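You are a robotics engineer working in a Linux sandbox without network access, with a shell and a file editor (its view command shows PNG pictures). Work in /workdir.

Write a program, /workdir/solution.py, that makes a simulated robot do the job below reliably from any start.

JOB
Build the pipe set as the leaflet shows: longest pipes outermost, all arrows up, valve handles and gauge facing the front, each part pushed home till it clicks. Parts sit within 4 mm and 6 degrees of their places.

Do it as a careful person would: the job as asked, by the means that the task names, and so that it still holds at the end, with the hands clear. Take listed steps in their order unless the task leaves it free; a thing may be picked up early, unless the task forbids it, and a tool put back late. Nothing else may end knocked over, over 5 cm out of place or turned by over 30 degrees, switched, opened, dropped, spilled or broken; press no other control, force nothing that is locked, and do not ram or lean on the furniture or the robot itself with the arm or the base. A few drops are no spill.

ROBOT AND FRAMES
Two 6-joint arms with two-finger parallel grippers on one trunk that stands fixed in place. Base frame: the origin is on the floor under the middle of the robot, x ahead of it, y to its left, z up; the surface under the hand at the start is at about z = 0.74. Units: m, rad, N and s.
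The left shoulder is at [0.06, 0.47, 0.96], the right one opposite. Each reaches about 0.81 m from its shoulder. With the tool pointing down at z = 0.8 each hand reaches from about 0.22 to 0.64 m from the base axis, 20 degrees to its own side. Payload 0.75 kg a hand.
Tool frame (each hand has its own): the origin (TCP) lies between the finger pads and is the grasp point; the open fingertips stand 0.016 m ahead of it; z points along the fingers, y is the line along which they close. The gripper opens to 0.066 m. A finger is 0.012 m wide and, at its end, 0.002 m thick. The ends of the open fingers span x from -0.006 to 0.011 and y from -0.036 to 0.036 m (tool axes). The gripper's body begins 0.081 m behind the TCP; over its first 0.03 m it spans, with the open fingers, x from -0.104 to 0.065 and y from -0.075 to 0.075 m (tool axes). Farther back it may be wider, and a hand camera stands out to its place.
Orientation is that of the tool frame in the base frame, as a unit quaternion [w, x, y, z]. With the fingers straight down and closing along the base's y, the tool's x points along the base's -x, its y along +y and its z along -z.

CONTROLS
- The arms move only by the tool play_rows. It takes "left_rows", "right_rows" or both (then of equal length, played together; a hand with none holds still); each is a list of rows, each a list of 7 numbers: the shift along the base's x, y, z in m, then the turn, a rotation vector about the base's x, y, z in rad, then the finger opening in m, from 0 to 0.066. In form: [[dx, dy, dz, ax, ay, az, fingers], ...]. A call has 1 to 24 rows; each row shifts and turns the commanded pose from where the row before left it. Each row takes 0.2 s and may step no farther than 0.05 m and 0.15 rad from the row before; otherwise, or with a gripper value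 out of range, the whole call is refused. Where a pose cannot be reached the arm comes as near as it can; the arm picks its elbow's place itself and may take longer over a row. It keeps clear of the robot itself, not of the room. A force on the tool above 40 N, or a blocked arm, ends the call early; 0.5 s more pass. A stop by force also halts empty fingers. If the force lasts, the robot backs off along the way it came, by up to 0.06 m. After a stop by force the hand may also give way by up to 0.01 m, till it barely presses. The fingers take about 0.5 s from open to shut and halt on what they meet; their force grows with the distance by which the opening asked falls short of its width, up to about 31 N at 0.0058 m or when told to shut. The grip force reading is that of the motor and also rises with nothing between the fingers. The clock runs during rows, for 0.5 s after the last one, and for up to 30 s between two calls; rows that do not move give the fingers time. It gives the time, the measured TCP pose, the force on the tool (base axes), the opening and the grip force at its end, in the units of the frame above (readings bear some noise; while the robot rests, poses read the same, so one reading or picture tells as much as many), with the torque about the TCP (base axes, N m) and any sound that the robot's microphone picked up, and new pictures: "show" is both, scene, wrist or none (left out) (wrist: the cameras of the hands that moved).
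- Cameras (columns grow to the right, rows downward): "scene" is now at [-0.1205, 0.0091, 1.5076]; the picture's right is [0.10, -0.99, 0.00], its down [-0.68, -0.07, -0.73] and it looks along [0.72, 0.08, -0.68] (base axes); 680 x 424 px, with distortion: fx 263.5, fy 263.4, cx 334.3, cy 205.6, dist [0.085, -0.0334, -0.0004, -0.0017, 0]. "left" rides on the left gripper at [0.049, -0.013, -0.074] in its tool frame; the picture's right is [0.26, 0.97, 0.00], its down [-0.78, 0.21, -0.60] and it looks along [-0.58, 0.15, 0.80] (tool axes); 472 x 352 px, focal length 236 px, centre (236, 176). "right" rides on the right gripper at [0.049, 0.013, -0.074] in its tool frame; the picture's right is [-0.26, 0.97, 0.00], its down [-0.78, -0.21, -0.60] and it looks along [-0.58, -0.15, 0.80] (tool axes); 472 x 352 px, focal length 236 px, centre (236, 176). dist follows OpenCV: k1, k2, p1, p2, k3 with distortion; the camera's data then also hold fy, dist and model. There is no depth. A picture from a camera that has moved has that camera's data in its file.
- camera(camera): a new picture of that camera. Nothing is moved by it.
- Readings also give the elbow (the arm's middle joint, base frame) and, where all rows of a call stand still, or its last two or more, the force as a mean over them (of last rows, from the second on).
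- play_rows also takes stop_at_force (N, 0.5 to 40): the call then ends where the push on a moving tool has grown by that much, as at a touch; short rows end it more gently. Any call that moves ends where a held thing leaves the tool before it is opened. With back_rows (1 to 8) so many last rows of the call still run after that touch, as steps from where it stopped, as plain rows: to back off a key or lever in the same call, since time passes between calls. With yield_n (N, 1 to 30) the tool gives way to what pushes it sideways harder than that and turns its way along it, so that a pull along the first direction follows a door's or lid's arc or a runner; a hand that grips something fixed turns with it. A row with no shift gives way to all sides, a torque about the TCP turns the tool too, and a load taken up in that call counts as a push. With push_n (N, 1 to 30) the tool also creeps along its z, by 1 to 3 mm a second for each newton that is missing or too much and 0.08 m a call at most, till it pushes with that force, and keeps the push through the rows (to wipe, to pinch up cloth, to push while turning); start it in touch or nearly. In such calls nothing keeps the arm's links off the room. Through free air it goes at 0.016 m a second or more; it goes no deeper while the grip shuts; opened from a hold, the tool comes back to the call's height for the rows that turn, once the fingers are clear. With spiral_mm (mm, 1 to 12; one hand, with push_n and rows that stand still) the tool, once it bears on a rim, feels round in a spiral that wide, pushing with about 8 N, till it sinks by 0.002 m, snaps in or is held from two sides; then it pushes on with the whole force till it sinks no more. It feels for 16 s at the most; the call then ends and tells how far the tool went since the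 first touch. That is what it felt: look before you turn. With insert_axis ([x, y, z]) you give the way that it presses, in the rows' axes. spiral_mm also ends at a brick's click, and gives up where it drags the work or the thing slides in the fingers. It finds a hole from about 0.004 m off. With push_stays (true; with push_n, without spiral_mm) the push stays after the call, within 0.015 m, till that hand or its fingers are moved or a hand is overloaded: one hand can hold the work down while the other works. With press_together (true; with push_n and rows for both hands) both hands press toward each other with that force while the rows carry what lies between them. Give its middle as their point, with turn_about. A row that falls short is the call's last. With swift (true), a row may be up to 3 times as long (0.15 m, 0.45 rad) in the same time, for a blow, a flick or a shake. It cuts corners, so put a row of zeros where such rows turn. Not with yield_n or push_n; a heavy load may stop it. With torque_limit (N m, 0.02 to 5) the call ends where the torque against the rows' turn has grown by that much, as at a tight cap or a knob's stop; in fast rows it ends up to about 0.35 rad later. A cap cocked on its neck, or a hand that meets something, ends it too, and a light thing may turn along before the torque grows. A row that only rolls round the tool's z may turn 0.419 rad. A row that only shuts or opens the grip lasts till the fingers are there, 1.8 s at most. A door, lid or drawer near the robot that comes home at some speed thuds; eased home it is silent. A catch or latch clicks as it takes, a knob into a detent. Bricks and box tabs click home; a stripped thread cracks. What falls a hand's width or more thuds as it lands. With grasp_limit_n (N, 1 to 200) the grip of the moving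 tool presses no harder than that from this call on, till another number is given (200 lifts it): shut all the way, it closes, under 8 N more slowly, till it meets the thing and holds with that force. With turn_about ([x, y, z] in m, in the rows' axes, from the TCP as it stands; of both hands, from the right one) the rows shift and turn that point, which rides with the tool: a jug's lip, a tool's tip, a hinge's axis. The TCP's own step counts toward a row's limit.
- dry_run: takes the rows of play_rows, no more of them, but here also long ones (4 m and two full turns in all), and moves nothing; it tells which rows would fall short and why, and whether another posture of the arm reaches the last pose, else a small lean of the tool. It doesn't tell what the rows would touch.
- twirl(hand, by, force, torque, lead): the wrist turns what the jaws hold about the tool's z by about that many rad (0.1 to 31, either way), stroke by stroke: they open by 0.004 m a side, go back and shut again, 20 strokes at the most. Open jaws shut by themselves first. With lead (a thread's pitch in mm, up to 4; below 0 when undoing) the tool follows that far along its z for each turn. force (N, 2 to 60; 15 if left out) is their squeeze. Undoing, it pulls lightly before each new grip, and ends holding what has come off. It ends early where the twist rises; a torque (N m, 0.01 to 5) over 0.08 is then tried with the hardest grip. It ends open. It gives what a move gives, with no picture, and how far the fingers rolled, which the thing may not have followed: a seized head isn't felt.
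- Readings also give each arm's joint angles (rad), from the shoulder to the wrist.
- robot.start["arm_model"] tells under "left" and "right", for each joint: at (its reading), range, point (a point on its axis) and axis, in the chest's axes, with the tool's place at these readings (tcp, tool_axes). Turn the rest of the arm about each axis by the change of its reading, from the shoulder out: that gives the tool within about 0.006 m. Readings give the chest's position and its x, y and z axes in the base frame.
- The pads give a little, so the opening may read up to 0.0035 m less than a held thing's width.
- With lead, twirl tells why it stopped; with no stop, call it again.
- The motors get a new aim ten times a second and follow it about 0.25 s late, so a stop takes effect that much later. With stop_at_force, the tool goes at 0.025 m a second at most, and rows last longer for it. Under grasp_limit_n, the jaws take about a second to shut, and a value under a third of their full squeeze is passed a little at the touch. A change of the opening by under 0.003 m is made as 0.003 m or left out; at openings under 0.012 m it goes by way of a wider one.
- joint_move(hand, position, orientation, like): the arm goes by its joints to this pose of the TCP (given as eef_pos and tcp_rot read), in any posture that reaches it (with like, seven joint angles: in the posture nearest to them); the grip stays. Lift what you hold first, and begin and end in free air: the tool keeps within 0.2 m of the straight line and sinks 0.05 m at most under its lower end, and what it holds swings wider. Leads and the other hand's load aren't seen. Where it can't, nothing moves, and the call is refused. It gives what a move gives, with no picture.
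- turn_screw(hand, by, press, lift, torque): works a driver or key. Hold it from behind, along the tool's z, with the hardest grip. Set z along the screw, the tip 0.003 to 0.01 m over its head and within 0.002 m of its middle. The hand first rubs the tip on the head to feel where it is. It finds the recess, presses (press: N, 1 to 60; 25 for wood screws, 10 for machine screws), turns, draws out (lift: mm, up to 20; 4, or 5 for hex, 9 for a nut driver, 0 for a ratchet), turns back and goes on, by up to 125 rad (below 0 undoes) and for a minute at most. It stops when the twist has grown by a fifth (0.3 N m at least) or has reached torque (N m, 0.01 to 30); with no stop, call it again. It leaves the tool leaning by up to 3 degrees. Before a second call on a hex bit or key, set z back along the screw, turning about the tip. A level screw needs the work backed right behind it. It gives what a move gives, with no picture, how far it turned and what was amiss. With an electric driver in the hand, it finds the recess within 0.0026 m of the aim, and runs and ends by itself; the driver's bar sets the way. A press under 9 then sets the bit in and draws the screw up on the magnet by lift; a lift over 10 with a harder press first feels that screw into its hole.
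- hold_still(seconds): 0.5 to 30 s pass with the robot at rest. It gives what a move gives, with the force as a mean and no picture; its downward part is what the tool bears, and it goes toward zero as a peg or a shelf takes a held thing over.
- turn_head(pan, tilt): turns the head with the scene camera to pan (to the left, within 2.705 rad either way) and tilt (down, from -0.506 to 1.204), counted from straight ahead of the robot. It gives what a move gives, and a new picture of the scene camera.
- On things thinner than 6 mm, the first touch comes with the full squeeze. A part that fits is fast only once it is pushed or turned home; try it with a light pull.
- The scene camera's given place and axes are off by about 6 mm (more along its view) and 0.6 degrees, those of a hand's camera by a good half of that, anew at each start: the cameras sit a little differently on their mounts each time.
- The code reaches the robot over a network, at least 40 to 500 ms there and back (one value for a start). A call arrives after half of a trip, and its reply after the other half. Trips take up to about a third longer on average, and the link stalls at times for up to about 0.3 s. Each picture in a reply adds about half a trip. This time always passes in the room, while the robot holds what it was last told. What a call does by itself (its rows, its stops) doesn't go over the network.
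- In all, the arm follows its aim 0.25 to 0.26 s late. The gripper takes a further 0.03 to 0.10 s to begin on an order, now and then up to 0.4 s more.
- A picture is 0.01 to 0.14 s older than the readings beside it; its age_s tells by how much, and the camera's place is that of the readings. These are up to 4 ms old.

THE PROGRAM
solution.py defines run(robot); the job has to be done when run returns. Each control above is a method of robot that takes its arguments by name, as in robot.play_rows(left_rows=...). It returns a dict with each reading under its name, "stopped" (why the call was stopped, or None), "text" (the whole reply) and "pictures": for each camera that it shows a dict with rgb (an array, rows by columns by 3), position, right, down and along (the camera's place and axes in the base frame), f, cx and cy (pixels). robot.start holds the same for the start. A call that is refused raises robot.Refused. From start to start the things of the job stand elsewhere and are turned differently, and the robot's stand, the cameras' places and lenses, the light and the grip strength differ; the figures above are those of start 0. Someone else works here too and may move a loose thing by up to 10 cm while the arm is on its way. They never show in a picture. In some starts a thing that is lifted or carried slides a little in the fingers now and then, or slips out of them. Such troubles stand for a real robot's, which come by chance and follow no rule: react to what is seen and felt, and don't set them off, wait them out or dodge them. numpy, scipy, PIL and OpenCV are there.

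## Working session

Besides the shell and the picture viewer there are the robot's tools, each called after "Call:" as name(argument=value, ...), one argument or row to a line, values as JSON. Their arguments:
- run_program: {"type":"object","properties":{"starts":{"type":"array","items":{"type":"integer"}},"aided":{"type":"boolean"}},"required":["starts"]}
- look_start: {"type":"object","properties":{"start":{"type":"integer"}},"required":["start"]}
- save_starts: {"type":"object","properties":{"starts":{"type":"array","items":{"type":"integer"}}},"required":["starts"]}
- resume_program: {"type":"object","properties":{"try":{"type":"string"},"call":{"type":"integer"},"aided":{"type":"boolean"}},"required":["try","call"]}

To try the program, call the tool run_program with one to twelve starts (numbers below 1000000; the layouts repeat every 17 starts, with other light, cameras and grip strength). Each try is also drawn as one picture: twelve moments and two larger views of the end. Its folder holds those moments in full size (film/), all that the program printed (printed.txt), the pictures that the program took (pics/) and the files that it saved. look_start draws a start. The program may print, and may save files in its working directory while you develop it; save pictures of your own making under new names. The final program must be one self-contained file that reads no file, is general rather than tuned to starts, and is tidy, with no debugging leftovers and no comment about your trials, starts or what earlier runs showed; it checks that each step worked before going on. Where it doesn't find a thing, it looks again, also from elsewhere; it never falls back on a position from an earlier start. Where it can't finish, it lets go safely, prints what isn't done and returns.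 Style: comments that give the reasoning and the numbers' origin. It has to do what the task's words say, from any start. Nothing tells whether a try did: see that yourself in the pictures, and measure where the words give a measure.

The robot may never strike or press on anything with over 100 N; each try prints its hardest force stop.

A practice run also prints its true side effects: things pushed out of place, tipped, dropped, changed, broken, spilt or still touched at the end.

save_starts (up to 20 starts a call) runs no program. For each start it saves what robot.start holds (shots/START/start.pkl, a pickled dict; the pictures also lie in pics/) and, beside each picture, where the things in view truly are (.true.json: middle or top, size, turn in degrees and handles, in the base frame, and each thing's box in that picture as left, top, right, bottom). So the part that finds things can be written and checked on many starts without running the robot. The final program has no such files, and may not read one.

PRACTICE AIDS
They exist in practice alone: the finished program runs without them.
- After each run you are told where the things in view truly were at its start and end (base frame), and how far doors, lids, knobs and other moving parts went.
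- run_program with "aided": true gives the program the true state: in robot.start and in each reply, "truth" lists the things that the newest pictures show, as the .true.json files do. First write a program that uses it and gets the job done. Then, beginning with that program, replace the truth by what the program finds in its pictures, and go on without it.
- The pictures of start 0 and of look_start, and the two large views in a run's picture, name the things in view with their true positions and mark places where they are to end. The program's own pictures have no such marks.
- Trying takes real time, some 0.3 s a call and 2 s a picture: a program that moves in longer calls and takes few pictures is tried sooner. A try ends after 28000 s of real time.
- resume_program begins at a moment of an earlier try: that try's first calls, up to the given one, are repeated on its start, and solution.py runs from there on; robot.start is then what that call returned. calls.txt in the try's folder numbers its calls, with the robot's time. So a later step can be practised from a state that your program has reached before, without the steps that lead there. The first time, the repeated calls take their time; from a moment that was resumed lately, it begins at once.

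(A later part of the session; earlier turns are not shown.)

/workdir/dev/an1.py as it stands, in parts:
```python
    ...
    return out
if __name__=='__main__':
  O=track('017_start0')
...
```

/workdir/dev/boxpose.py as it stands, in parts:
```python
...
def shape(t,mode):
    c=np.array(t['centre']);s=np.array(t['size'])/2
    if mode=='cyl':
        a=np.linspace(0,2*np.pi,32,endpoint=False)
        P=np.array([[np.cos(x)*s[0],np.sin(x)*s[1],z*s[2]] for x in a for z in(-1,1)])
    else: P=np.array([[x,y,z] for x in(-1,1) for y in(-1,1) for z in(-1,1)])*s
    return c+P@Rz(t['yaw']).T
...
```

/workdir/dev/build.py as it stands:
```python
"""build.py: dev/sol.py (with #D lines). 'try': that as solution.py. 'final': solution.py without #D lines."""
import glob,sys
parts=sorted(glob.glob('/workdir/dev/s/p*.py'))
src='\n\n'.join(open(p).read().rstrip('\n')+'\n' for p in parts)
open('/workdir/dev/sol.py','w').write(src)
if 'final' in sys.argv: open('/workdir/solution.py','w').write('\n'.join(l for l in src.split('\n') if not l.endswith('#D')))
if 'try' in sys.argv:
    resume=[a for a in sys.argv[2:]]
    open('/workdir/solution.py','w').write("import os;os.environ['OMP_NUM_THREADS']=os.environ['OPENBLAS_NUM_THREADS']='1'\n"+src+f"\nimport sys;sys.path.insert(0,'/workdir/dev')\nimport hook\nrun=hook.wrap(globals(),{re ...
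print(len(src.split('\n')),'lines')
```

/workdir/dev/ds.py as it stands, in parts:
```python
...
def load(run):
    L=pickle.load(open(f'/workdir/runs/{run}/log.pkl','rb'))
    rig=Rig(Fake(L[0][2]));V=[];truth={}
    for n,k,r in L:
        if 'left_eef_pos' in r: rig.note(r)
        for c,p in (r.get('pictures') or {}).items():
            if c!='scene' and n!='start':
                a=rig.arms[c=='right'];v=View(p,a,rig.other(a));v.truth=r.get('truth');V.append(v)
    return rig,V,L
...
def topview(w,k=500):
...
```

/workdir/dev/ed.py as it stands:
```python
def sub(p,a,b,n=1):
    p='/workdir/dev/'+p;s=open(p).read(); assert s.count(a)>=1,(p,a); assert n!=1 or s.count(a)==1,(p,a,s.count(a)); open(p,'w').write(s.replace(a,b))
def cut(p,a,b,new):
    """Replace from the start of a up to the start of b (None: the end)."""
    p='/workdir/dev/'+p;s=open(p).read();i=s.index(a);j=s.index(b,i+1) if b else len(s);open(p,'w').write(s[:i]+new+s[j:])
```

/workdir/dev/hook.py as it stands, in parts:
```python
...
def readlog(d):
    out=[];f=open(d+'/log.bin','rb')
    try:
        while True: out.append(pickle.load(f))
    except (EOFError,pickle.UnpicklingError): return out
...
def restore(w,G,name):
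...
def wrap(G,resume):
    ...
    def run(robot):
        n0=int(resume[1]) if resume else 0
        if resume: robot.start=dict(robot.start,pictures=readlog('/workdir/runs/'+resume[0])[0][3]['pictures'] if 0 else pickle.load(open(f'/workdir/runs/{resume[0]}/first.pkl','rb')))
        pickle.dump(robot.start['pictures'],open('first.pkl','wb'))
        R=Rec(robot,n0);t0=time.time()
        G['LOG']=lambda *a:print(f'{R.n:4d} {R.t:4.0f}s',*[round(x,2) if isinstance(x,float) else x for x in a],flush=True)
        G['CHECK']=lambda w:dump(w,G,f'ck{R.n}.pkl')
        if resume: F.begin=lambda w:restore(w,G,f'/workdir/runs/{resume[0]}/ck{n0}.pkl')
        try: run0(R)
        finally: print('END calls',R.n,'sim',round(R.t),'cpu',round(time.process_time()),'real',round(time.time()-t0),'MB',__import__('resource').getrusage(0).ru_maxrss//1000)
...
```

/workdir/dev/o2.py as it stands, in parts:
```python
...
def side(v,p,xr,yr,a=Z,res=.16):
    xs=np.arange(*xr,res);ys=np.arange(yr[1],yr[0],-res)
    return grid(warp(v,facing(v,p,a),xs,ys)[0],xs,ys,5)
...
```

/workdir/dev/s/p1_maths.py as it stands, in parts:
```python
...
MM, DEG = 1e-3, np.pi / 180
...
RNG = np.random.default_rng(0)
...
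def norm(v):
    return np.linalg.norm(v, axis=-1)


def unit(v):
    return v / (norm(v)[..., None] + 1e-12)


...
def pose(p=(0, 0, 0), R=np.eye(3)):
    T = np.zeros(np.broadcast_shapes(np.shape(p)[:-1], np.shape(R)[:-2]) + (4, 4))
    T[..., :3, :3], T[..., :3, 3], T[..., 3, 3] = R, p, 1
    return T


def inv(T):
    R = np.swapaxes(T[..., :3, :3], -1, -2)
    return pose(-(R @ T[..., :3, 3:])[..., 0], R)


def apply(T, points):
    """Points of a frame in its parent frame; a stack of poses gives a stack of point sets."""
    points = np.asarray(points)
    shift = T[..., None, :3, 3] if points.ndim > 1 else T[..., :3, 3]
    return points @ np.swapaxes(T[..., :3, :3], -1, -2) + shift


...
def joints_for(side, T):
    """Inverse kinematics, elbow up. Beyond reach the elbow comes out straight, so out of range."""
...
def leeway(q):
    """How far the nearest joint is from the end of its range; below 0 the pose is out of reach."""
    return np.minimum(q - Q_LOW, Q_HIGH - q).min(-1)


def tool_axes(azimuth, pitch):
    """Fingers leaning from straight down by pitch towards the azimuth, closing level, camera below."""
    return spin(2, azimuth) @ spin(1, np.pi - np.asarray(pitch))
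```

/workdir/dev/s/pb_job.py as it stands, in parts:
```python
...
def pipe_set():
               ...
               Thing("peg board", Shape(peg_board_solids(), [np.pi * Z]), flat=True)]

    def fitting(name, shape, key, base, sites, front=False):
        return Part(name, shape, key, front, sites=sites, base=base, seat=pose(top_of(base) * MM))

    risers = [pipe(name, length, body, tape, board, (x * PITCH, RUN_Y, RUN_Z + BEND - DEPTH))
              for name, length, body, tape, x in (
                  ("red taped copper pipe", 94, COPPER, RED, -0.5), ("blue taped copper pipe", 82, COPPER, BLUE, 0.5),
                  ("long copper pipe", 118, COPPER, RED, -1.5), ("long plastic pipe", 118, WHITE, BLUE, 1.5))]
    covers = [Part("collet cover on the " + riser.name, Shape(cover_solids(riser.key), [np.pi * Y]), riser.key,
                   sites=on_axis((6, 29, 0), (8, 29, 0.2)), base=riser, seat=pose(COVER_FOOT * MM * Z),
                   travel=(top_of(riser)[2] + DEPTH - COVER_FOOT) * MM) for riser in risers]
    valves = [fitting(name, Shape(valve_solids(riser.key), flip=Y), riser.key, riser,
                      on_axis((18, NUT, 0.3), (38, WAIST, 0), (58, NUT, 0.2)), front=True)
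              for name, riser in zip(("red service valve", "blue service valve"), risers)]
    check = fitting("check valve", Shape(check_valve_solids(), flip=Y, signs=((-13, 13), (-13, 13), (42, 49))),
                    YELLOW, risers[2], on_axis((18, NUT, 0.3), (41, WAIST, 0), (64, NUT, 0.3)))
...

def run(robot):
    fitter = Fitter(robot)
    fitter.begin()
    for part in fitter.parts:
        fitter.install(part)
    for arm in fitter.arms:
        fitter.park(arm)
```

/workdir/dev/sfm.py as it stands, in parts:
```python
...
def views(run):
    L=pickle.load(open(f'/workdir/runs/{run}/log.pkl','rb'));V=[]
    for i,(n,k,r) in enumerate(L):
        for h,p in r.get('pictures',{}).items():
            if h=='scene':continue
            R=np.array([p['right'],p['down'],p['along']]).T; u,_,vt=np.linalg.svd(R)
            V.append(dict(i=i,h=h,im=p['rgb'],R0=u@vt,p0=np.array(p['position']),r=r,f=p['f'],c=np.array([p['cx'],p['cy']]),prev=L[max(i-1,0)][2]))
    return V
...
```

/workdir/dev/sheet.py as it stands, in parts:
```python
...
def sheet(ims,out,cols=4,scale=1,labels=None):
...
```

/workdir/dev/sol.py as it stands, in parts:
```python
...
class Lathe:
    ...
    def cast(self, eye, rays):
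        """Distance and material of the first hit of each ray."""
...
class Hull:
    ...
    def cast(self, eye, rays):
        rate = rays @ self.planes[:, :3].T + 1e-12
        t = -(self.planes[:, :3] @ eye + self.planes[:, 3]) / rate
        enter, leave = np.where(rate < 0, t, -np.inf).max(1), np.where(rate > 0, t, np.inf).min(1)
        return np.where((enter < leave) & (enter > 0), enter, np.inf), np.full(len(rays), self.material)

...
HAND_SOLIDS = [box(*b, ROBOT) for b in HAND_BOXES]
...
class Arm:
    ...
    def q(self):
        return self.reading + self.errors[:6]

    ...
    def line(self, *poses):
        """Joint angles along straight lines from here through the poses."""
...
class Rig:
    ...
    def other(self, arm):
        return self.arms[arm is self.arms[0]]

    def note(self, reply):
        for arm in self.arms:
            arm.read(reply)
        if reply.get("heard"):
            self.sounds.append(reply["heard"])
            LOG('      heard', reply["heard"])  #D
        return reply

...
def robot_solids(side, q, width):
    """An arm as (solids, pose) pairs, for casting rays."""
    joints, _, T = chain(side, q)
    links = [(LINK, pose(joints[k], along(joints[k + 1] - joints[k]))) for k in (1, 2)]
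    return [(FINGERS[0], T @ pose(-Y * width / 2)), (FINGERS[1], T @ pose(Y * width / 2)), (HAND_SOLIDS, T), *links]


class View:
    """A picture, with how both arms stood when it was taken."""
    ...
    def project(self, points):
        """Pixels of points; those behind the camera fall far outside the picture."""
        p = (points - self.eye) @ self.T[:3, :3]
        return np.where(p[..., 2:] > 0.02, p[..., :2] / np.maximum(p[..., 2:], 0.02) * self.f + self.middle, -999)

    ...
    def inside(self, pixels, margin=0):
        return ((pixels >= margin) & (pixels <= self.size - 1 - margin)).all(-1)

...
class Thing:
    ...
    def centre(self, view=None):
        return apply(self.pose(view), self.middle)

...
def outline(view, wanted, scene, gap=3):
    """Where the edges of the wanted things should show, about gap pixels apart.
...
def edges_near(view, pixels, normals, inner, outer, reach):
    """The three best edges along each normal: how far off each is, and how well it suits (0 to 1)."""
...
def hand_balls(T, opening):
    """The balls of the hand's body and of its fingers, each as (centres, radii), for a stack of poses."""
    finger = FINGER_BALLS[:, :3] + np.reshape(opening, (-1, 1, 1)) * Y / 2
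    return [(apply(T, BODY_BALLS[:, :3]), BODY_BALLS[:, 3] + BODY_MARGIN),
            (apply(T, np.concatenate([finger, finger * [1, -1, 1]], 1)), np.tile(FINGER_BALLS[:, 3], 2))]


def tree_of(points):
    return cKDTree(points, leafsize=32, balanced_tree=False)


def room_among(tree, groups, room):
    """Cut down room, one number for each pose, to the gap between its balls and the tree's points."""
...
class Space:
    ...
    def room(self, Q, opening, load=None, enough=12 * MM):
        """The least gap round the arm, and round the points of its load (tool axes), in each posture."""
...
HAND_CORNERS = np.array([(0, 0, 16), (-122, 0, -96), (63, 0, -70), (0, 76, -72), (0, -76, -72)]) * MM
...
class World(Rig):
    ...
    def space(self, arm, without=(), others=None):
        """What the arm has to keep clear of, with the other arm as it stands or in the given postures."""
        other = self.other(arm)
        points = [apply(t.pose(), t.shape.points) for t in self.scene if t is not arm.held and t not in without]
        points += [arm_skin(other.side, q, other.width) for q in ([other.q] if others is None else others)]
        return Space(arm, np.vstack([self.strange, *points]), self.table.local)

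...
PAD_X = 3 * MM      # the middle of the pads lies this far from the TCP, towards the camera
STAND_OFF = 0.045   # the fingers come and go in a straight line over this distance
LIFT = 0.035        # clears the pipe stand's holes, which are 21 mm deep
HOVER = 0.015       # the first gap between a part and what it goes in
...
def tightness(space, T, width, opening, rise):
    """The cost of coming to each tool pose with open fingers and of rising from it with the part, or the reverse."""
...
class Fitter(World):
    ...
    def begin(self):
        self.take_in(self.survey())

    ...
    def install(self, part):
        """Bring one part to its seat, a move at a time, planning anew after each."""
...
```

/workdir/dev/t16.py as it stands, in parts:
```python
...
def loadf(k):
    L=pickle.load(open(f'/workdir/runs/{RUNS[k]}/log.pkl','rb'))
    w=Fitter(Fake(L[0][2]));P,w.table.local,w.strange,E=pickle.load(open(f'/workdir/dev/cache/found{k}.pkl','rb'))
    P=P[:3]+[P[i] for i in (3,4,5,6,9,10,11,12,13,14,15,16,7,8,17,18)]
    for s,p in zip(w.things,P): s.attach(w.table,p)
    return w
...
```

View /workdir/v/a.png

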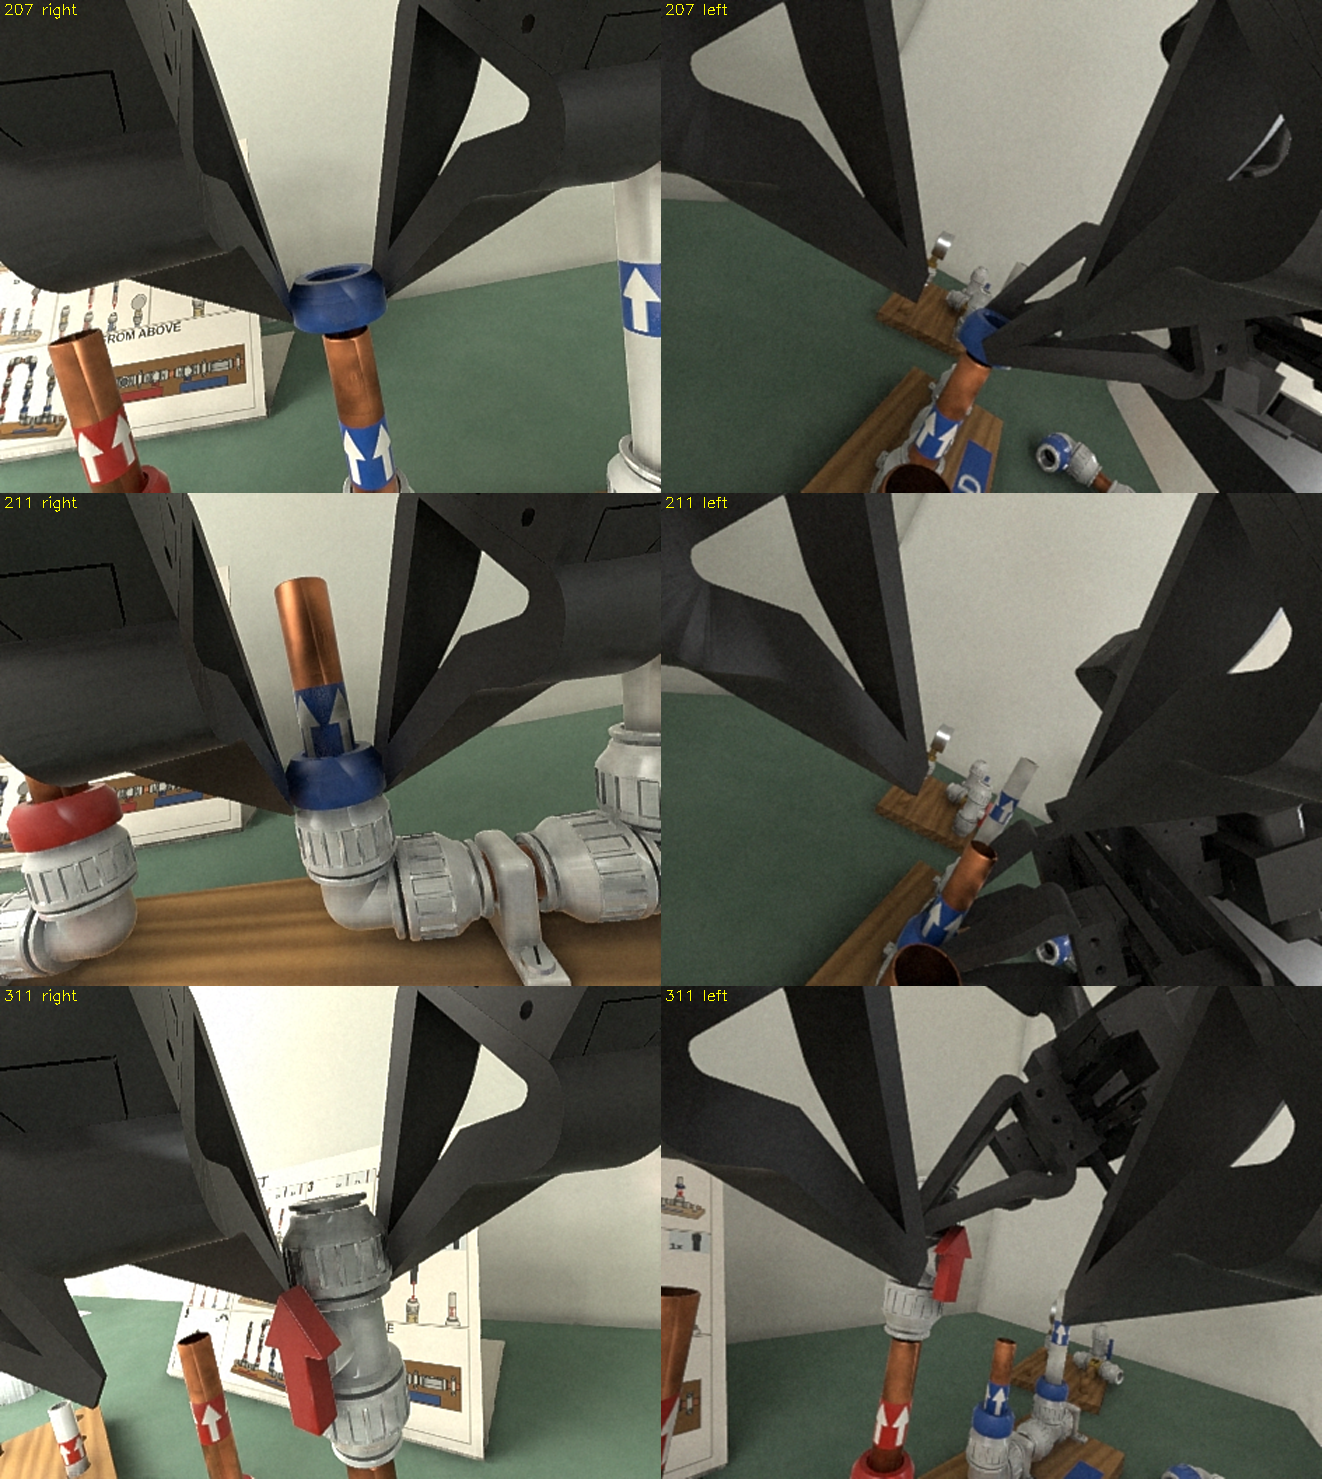

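```bash
cd /workdir/dev && cat > rp.py <<'E'
"""rp.py run ck calls [cols scale]: replay offline from a checkpoint; overlays of the last fit at those calls."""
from ds import *
import hook,os
class Done(BaseException): pass
class Replay:
    class Refused(Exception): pass
    def __init__(s,L,n,last): s.L={x[0]:x for x in L};s.start=L[0][3];s.n=n;s.last=last
    def __getattr__(s,name):
        def g(**k):
            s.n+=1
            if s.n>s.last or s.n not in s.L: raise Done
            x=s.L[s.n]
            if x[1]!=name or set(x[2])!=set(k): print('DIVERGED at',s.n,name,list(k),x[1],list(x[2]));raise Done
            return x[3]
        return g
def at(run,ck,last=10**6):
    d='/workdir/runs/'+run;R=Replay(hook.readlog(d),ck,last);w=Fitter(R);hook.restore(w,vars(sol),f'{d}/ck{ck}.pkl')
    return w,R
def views_at(w,R,n):
    r=R.L[n][3];w.note(r);return [View(r['pictures'][a.side],a,w.other(a)) for a in w.arms if a.side in r['pictures']]
def ov(v,scene,wanted,scale=1.4):
    P,u,n,a,b,o=outline(v,wanted,scene,3);im=cv2.resize(v.rgb,None,fx=scale,fy=scale,interpolation=cv2.INTER_CUBIC)
    if len(P):
        off,su=edges_near(v,u,n,a,b,4);sh=su*np.exp(-.5*(off/.7)**2);sh=sh.sum(1)/(sh.sum(1)+.06)
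        for x,s,c in zip((u+.5)*scale-.5,sh,a!=b): cv2.circle(im,tuple(np.round(x).astype(int)),1,((0,255,0) if s>.5 else (255,0,255)) if c else (255,255,0),-1)
    return im[::-1,::-1]
if __name__=='__main__':
    calls=[int(x) for x in sys.argv[3].split(',')];w,R=at(sys.argv[1],int(sys.argv[2]),max(calls));ims={}
    np.set_printoptions(precision=1);fit0=sol.fit
    def fit1(views,free,scene,*a,**k):
        r=fit0(views,free,scene,*a,**k)
        if R.n in calls: ims[R.n]=[ov(v,scene,list(r),float(sys.argv[5]) if len(sys.argv)>5 else 1.4) for v in views[-3:]]
        return r
    sol.fit=fit1
    if os.environ.get('V'): sol.LOG=lambda *a:print(R.n,*[round(x,2) if isinstance(x,float) else x for x in a])
    try: sol.build(w)
    except (Done,Trouble): pass
    finally: sheet(sum(ims.values(),[]),'/workdir/v/a.png',int(sys.argv[4]) if len(sys.argv)>4 else 2)
E
python3 - <<'E'
from ed import sub
sub('s/pb_job.py',"""def run(robot):
    fitter = Fitter(robot)
    fitter.begin()
    for part in fitter.parts:
        fitter.install(part)
""","""def build(fitter):
    for part in fitter.parts:
        fitter.install(part)


def run(robot):
    fitter = Fitter(robot)
    fitter.begin()
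    build(fitter)
""")
import hook
for n,nm,k,r in hook.readlog('../runs/017_start0'):
    if 206<n<213: print(n,r['left_eef_pos'],r['left_ft_force'],r['right_eef_pos'],[ (t['centre'],t['yaw'],t['tilt']) for t in r.get('truth') or [] if 'board' in t['name'] or 'long plastic' in t['name']])
E
python3 build.py; ls ../runs/017_start0/ck*|tail -30|tr '\n' ' '; python3 rp.py 017_start0 306 309,311 2>&1 | tail -3
```

```text
207 [0.5198, 0.0432, 0.905] [-8.5, 4.9, 1.4] [0.5109, -0.0188, 0.8928] [([0.506, 0.034, 0.777], -94.0, 0), ([0.503, -0.101, 0.847], -26.0, 0)]
208 [0.5198, 0.043, 0.905] [-11.8, 6.2, 0.6] [0.5126, -0.0195, 0.8805] [([0.506, 0.034, 0.777], -94.0, 0), ([0.503, -0.101, 0.847], -26.0, 0)]
209 [0.5197, 0.0428, 0.905] [-9.7, 6.2, 1.1] [0.5204, -0.0136, 0.8731] [([0.514, 0.04, 0.777], -94.0, 0), ([0.51, -0.095, 0.847], -25.0, 0)]
210 [0.5197, 0.0429, 0.9048] [-9.7, 5.4, 0.3] [0.5116, -0.0234, 0.8227] [([0.505, 0.03, 0.777], -95.0, 0), ([0.499, -0.105, 0.847], -27.0, 0)]
211 [0.5196, 0.0428, 0.9047] [-8.1, 4.7, 0.5] [0.5116, -0.0235, 0.8227] [([0.505, 0.03, 0.777], -95.0, 0), ([0.499, -0.105, 0.847], -27.0, 0)]
212 [0.5196, 0.0427, 0.9047] [-8.1, 4.2, 0.5] [0.5114, -0.0232, 0.8225] [([0.505, 0.03, 0.777], -95.0, 0), ([0.499, -0.105, 0.847], -27.0, 0)]
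2003 lines
../runs/017_start0/ck104.pkl ../runs/017_start0/ck115.pkl ../runs/017_start0/ck123.pkl ../runs/017_start0/ck131.pkl ../runs/017_start0/ck141.pkl ../runs/017_start0/ck160.pkl ../runs/017_start0/ck172.pkl ../runs/017_start0/ck188.pkl ../runs/017_start0/ck200.pkl ../runs/017_start0/ck214.pkl ../runs/017_start0/ck228.pkl ../runs/017_start0/ck243.pkl ../runs/017_start0/ck25.pkl ../runs/017_start0/ck255.pkl ../runs/017_start0/ck263.pkl ../runs/017_start0/ck276.pkl ../runs/017_start0/ck293.pkl ../runs/017_start0/ck306.pkl ../runs/017_start0/ck312.pkl ../runs/017_start0/ck36.pkl ../runs/017_start0/ck50.pkl ../runs/017_start0/ck62.pkl ../runs/017_start0/ck78.pkl ../runs/017_start0/ck90.pkl 
```

View /workdir/v/a.png

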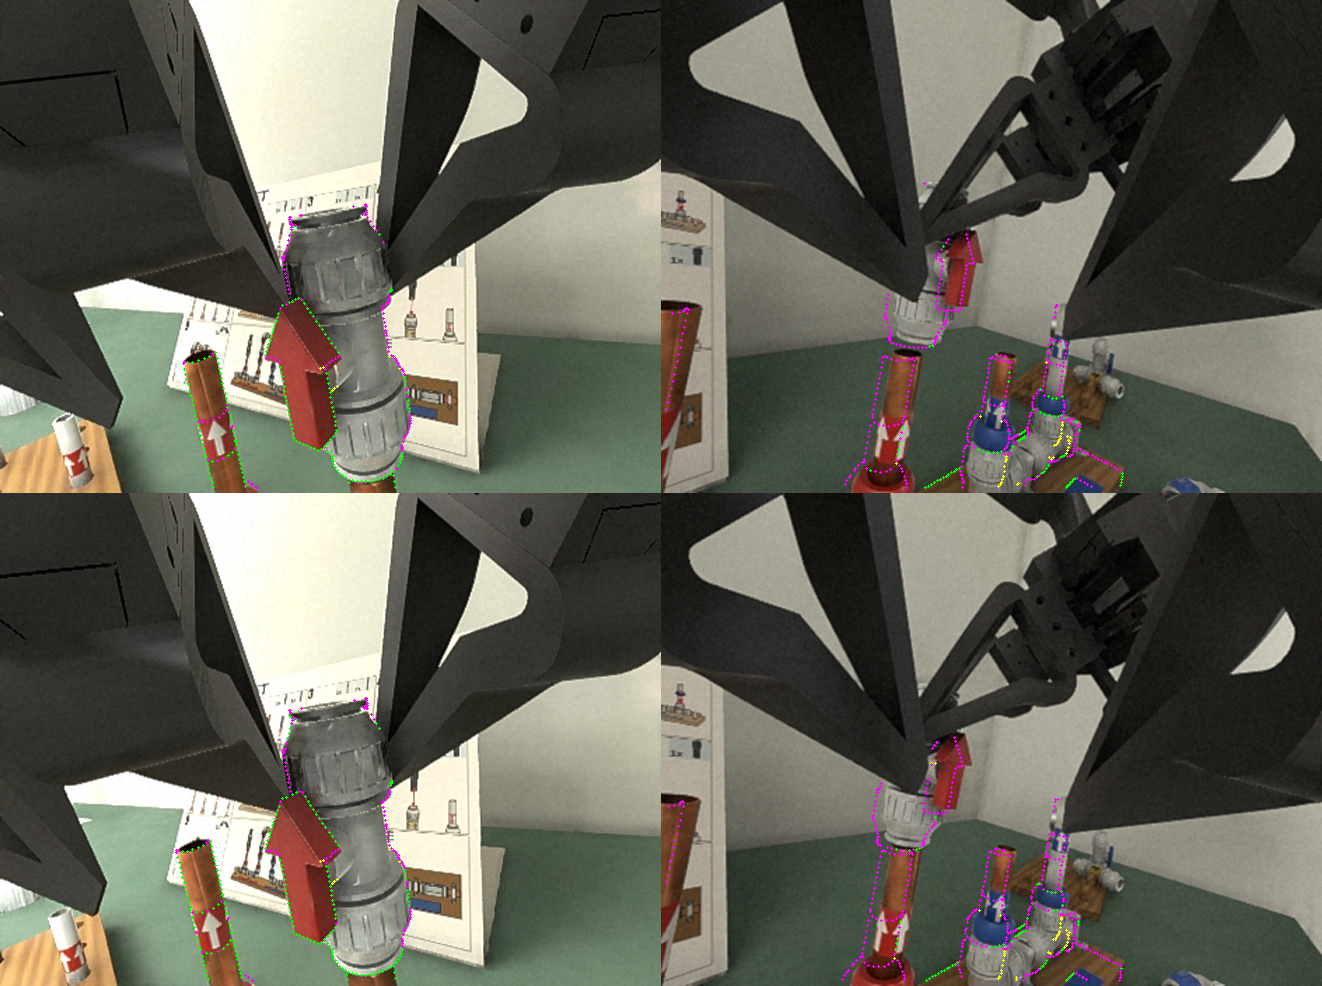

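```bash
cd /workdir/dev && cat > t20.py <<'E'
from rp import *
w,R=at('017_start0',200)
for n in (207,208,209):
    w.note(R.L[n][3]);a=w.arms[1];p=w.parts[3]
    top=apply(p.pose(),[0,0,.118]);print(n,'pipe top in tool',apply(inv(a.T),top)*1000,'room',w.space(a,[w.parts[1]]).room(a.q[None],a.width,enough=.05)*1000, 'up',a.T[2,:3])
r=R.L[311][3]
w,R=at('017_start0',306);V=views_at(w,R,311);ims=[]
def hand(v,arm,k=3):
    im=cv2.resize(v.rgb,None,fx=k,fy=k,interpolation=cv2.INTER_CUBIC);im=(255*(im/255)**.55).astype(np.uint8)
    for solids,T in robot_solids(arm.side,arm.q,arm.width)[:3]:
        for s in solids:
            for a,b in s.lines:
                u=v.project(apply(T,np.array([a,b])))
                if u.min()>-900: cv2.line(im,*[tuple(((x+.5)*k).astype(int)) for x in u],(255,0,255),1)
    return im[::-1,::-1]
sheet([hand(V[0],w.arms[1])[:700,400:]],'/workdir/v/a.png',1)
E
python3 t20.py
```

```text
207 pipe top in tool [  3.11  -88.775 -20.181] room [16.541] up [-0.732  0.002 -0.682]
208 pipe top in tool [ -5.362 -87.786 -29.874] room [16.178] up [-0.732  0.007 -0.682]
209 pipe top in tool [ -9.264 -91.304 -42.551] room [9.469] up [-0.768  0.031 -0.639]
```

View /workdir/v/a.png

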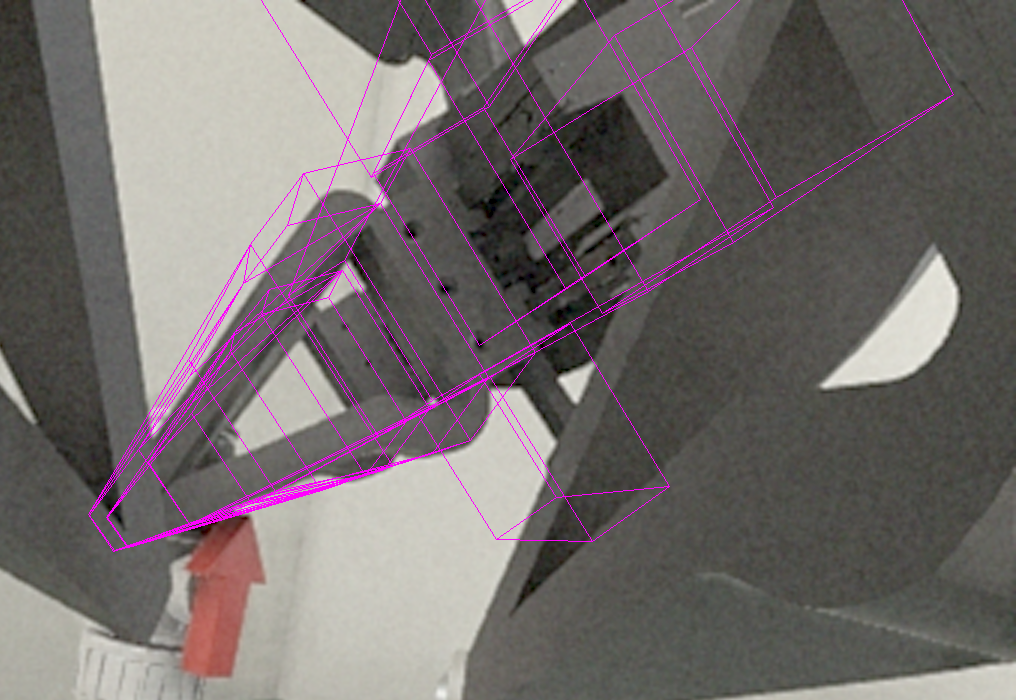

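```bash
cd /workdir/dev && cat > t21.py <<'E'
from t16 import *
ims=[];G=None
for k in (1,2,3,4,7,8,9,10,12,13,15):
    w=loadf(k);im=topview(w,500)
    if G:
        for p,g in zip(w.parts,G): p.__dict__['grips']=g
    else: G=[p.grips for p in w.parts]
    for i,p in enumerate(w.parts):
        g=p.grips;res=[]
        for rest,rise in ((p.pose(),LIFT),(p.base.pose()@p.seat,p.travel+HOVER)):
            n=0;best=-1
            for a in w.arms:
                T=(rest@g.T).reshape(-1,4,4);wd,op=np.repeat([g.width,g.opening],g.T.shape[1],1)
                q=joints_for(a.side,T);ok=np.flatnonzero((leeway(q)>.08)&(apply(T,HAND_CORNERS)[...,2].min(-1)>.735));ok=RNG.permutation(ok)[:500]
                if len(ok):
                    sp=w.space(a,[p],[]);c=tightness(sp,T[ok],wd[ok],op[ok],np.full(len(ok),rise));n+=np.isfinite(c).sum();best=max(best,sp.room(q[ok],op[ok]).max())
            res+=[int(n),round(best*1000)]
        if min(res[0],res[2])<4:
            c=p.centre();print(k,p.name,(c*1000).round(),'pick',res[:2],'seat',res[2:])
            if res[0]<4: cv2.circle(im,(int((.85-c[1])*500),int((.95-c[0])*500)),16,(255,255,0),1)
        p.parent=p.base;p.local=p.seat
    ims.append(im[40:400,90:760])
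sheet(ims,'/workdir/v/a.png',3,1,(1,2,3,4,7,8,9,10,12,13,15))
E
OMP_NUM_THREADS=1 python3 t21.py
```

```text
1 blue service valve [ 222. -456.  764.] pick [0, -3] seat [443, 12]
2 collet cover on the long copper pipe [561.  56. 743.] pick [0, 1] seat [112, 10]
2 blanking plug [558. 291. 744.] pick [2, 3] seat [360, 12]
3 collet cover on the red taped copper pipe [ 317. -154.  746.] pick [0, 2] seat [154, 11]
3 collet cover on the blue taped copper pipe [613.  66. 747.] pick [0, -14] seat [150, 10]
3 blue service valve [ 357. -457.  761.] pick [3, 4] seat [271, 12]
4 red service valve [ 408. -217.  753.] pick [0, -1] seat [264, 12]
7 blanking plug [570. 413. 750.] pick [0, -2] seat [391, 12]
8 collet cover on the long copper pipe [583.  42. 743.] pick [0, -26] seat [79, 11]
9 collet cover on the long plastic pipe [542.  75. 748.] pick [28, 5] seat [0, -1000]
9 red service valve [ 323. -182.  756.] pick [1, 4] seat [340, 12]
9 gauge [ 351. -400.  767.] pick [19, 8] seat [2, 12]
10 collet cover on the red taped copper pipe [603. -39. 745.] pick [0, -1000] seat [176, 11]
10 blanking plug [582. 328. 745.] pick [0, 2] seat [433, 12]
12 red service valve [ 338. -237.  761.] pick [0, 6] seat [270, 12]
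13 long copper pipe [471. 344. 805.] pick [300, 12] seat [0, -1000]
13 collet cover on the red taped copper pipe [ 315. -110.  748.] pick [146, 6] seat [0, -1000]
13 collet cover on the long copper pipe [306. 309. 747.] pick [82, 5] seat [0, -1000]
13 check valve [ 517. -361.  795.] pick [308, 12] seat [0, -1000]
13 blanking plug [285.   6. 750.] pick [47, 5] seat [0, -1000]
15 collet cover on the long plastic pipe [560.  83. 741.] pick [0, 3] seat [93, 11]
15 blanking plug [504. 236. 743.] pick [0, 2] seat [419, 12]
```

View /workdir/v/a.png

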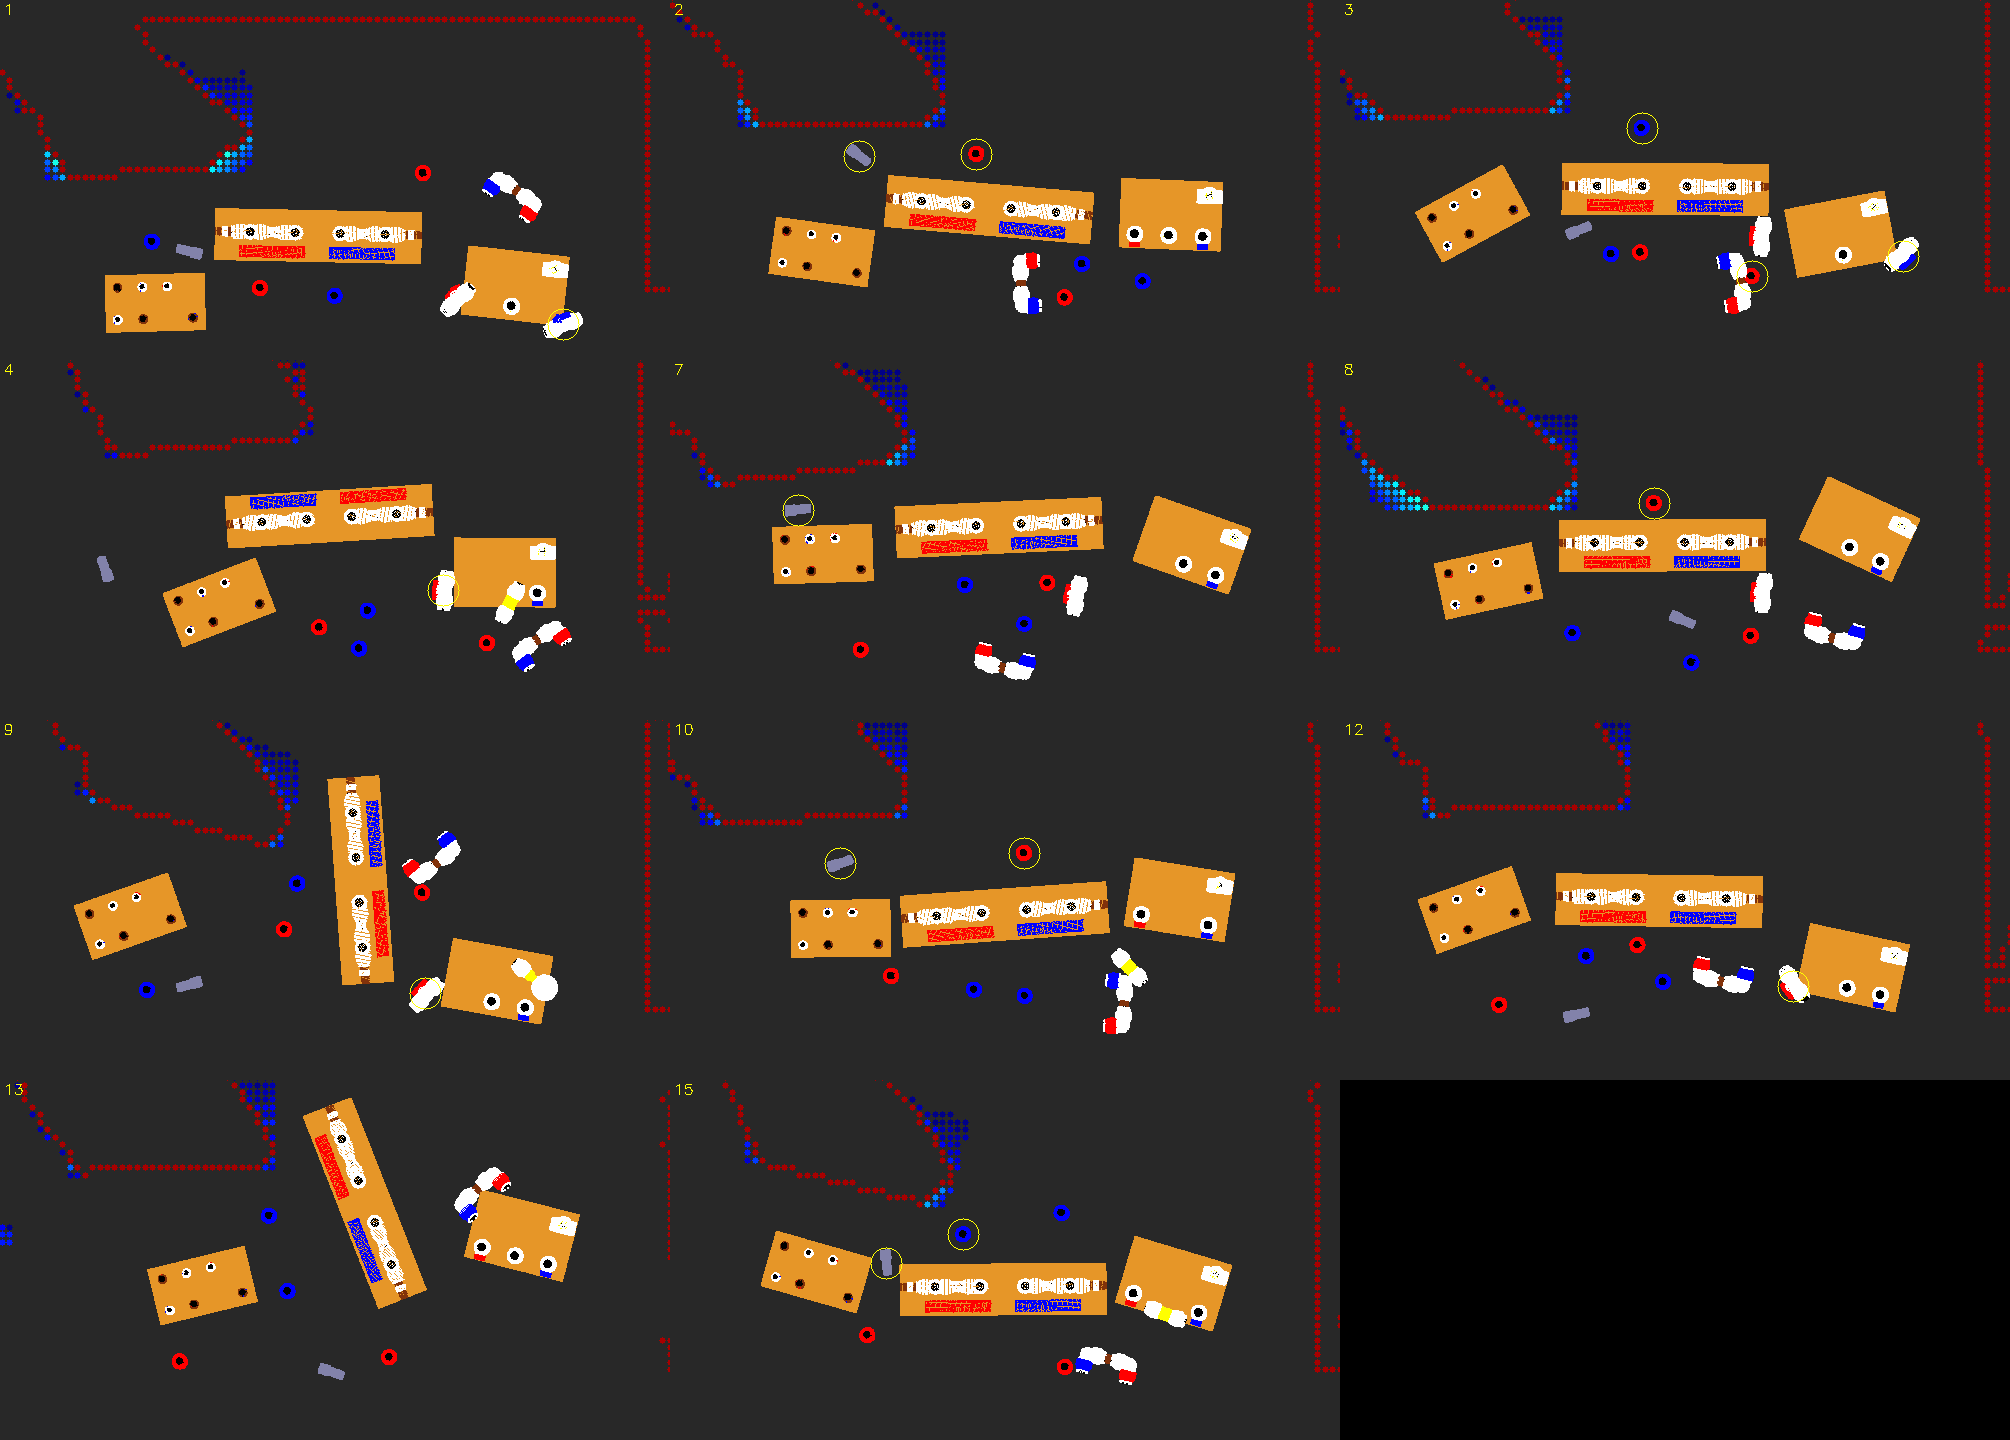

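```bash
cd /workdir/dev && cat > t22.py <<'E'
from t16 import *
CASES=[(1,9),(2,6),(2,14),(3,4),(3,5),(3,9),(4,8),(7,14),(8,6),(9,8),(10,4),(10,14),(12,8),(15,7),(15,14)]
def rooms(sp,T,wd,op):
    out=[];q=joints_for(sp.arm.side,T);lw=leeway(q)
    for st,f,al in [(T@pose(-b*Z),op,0) for b in np.linspace(0,STAND_OFF,4)]+[(pose(u*Z)@T,wd,.002) for u in (0,.017,.035)]:
        Q=joints_for(sp.arm.side,st);out.append(sp.room(Q,f)+al);lw=np.minimum(lw,leeway(Q)+.05)
    return np.min(out,0),lw
for k,i in CASES:
    w=loadf(k);p=w.parts[i];s=''
    T=p.pose();low=apply(inv(w.table.local)@T,p.shape.points)[:,2].min()
    if i in(4,5,6,7): p.local=pose(p.local[:3,3]*[1,1,0])
    if i==14: p.local=pose(-low*Z)@p.local
    for extra,depths in ((13,(4,11)),(8,(1.5,5))):
      best=(-1,)
      for a in w.arms:
        sp=w.space(a,[p],[]);n=30000
        si=RNG.integers(len(p.sites),size=n);mid=np.array([x[0] for x in p.sites])[si]*MM;wd=np.array([x[2] for x in p.sites])[si]*MM
        az,pi,d=RNG.uniform(0,7,n),RNG.uniform(-np.pi,np.pi,n),RNG.uniform(*depths,n)*MM
        G=pose(mid,tool_axes(az,pi))@pose(np.c_[-PAD_X+0*d,0*d,-d]);TT=p.pose()@G
        ok=np.flatnonzero((leeway(joints_for(a.side,TT))>.05)&(apply(TT,HAND_CORNERS)[...,2].min(-1)>.735))[:1200]
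        if not len(ok): continue
        ok=ok[room_among(tree_of(p.shape.points),hand_balls(G[ok],wd[ok]),5*MM)>-.7*MM]
        if not len(ok): continue
        r,lw=rooms(sp,TT[ok],wd[ok],wd[ok]+extra*MM);r[lw<.05]=-1;j=r.argmax();t=TT[ok[j]]
        best=max(best,(r[j],a.side[0],f'n{(r>.0025).sum()}/{len(ok)} lw{lw[j]:.2f} th{np.degrees(np.arctan2(-t[2,0],-t[2,2])):.0f} roll{np.degrees(np.arcsin(t[2,1])):.0f} d{d[ok[j]]*1000:.0f} h{mid[ok[j],2]*1000:.0f}'))
      s+=f' | {best[0]*1000:.1f} '+' '.join(best[1:])
    print(k,p.name[:14],f'low {low*1000:.0f}',s,flush=True)
E
OMP_NUM_THREADS=1 python3 t22.py
```

```text
1 blue service v low 2  | -0.8 r n0/521 lw0.25 th-10 roll14 d11 h18 | -1.1 r n0/520 lw0.20 th-8 roll13 d4 h18
2 collet cover o low 0  | 3.0 l n2/469 lw0.08 th23 roll-0 d10 h8 | -1.5 l n0/175 lw0.11 th43 roll-0 d5 h8
2 blanking plug low -0  | 5.2 l n15/1200 lw0.25 th38 roll0 d11 h38 | 0.6 l n0/772 lw0.24 th39 roll-0 d5 h38
3 collet cover o low -1  | 1.0 r n0/1200 lw0.20 th-18 roll0 d8 h8 | -1.6 r n0/1200 lw0.26 th33 roll-0 d5 h8
3 collet cover o low 0  | 3.0 l n1/123 lw0.06 th35 roll0 d11 h8 | -1.6 l n0/67 lw0.06 th38 roll0 d5 h8
3 blue service v low 0  | 6.1 r n1/343 lw0.16 th37 roll33 d11 h18 | 2.9 r n1/246 lw0.08 th29 roll49 d2 h18
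4 red service va low -0  | -0.2 r n0/261 lw0.30 th22 roll6 d11 h58 | -3.6 r n0/188 lw0.38 th-21 roll19 d5 h58
7 blanking plug low -0  | -4.1 l n0/1200 lw0.32 th-34 roll-4 d8 h38 | -4.9 l n0/1200 lw0.30 th-35 roll-4 d2 h38
8 collet cover o low 1  | -9.7 l n0/167 lw0.07 th34 roll-0 d11 h6 | -14.3 l n0/34 lw0.08 th41 roll-0 d5 h8
9 red service va low -1  | 0.4 r n0/235 lw0.10 th19 roll19 d8 h18 | -5.4 r n0/151 lw0.13 th49 roll42 d5 h58
10 collet cover o low 1  | -5.1 r n0/20 lw0.05 th39 roll0 d10 h8 | -1000.0 
10 blanking plug low -5  | 6.7 l n33/1200 lw0.20 th9 roll-0 d11 h38 | 0.8 l n0/1200 lw0.29 th6 roll1 d5 h38
12 red service va low -0  | 3.9 r n1/450 lw0.39 th-27 roll-2 d11 h58 | -0.3 r n0/367 lw0.43 th-22 roll17 d4 h58
15 collet cover o low -1  | 4.0 l n21/491 lw0.06 th-16 roll0 d11 h8 | -1.5 l n0/103 lw0.06 th42 roll-0 d5 h8
15 blanking plug low -0  | 4.1 l n18/1200 lw0.33 th-6 roll-6 d11 h42 | -0.3 l n0/526 lw0.13 th33 roll-0 d5 h42
```

```bash
cd /workdir/dev && cat > t23.py <<'E'
from rp import *
w,R=at('017_start0',306);C=[]
for n,x in R.L.items():
    if n<25 or len(x[3].get('pictures',{}))!=2: continue
    for v in views_at(w,R,n):
        o=w.other(v.arm);c=apply(o.T,[.045,0,-.083]);u=v.project(c)
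        if v.inside(u,25):
            d=cast(v.eye,unit(c-v.eye)[None],v.robot[:2]+v.robot[5:7])[0][0]
            if d>norm(c-v.eye): C.append((norm(c-v.eye),n,v,o.T,o.width,unit(apply(inv(o.T),v.eye)-[.045,0,-.083])))
C.sort(key=lambda c:c[0]);ims=[];used=[]
for d,n,v,T,wd,dr in C:
    if any(norm(dr-u)<.22 for u in used): continue
    used.append(dr);k=d*4000/v.f;u0=v.project(apply(T,[.035,0,-.083]));M=np.array([[-k,0,220+k*u0[0]],[0,-k,220+k*u0[1]]])
    im=cv2.warpAffine(v.rgb,M,(440,440),flags=cv2.INTER_CUBIC);im=(255*np.clip(im/110,0,1)**.8).astype(np.uint8)
    for s in (HAND_SOLIDS[0],HAND_SOLIDS[3]):
        for a,b in s.lines:
            u=v.project(apply(T,np.array([a,b])))@M[:,:2].T+M[:,2];cv2.line(im,*[tuple(x.astype(int)) for x in u],(255,0,255),1)
    cv2.putText(im,f'{n} {dr.round(1)}',(3,14),0,.5,(255,255,0));ims.append(im)
sheet(ims[:8],'/workdir/v/a.png',4)
E
python3 t23.py
```

```text
(no output)
```

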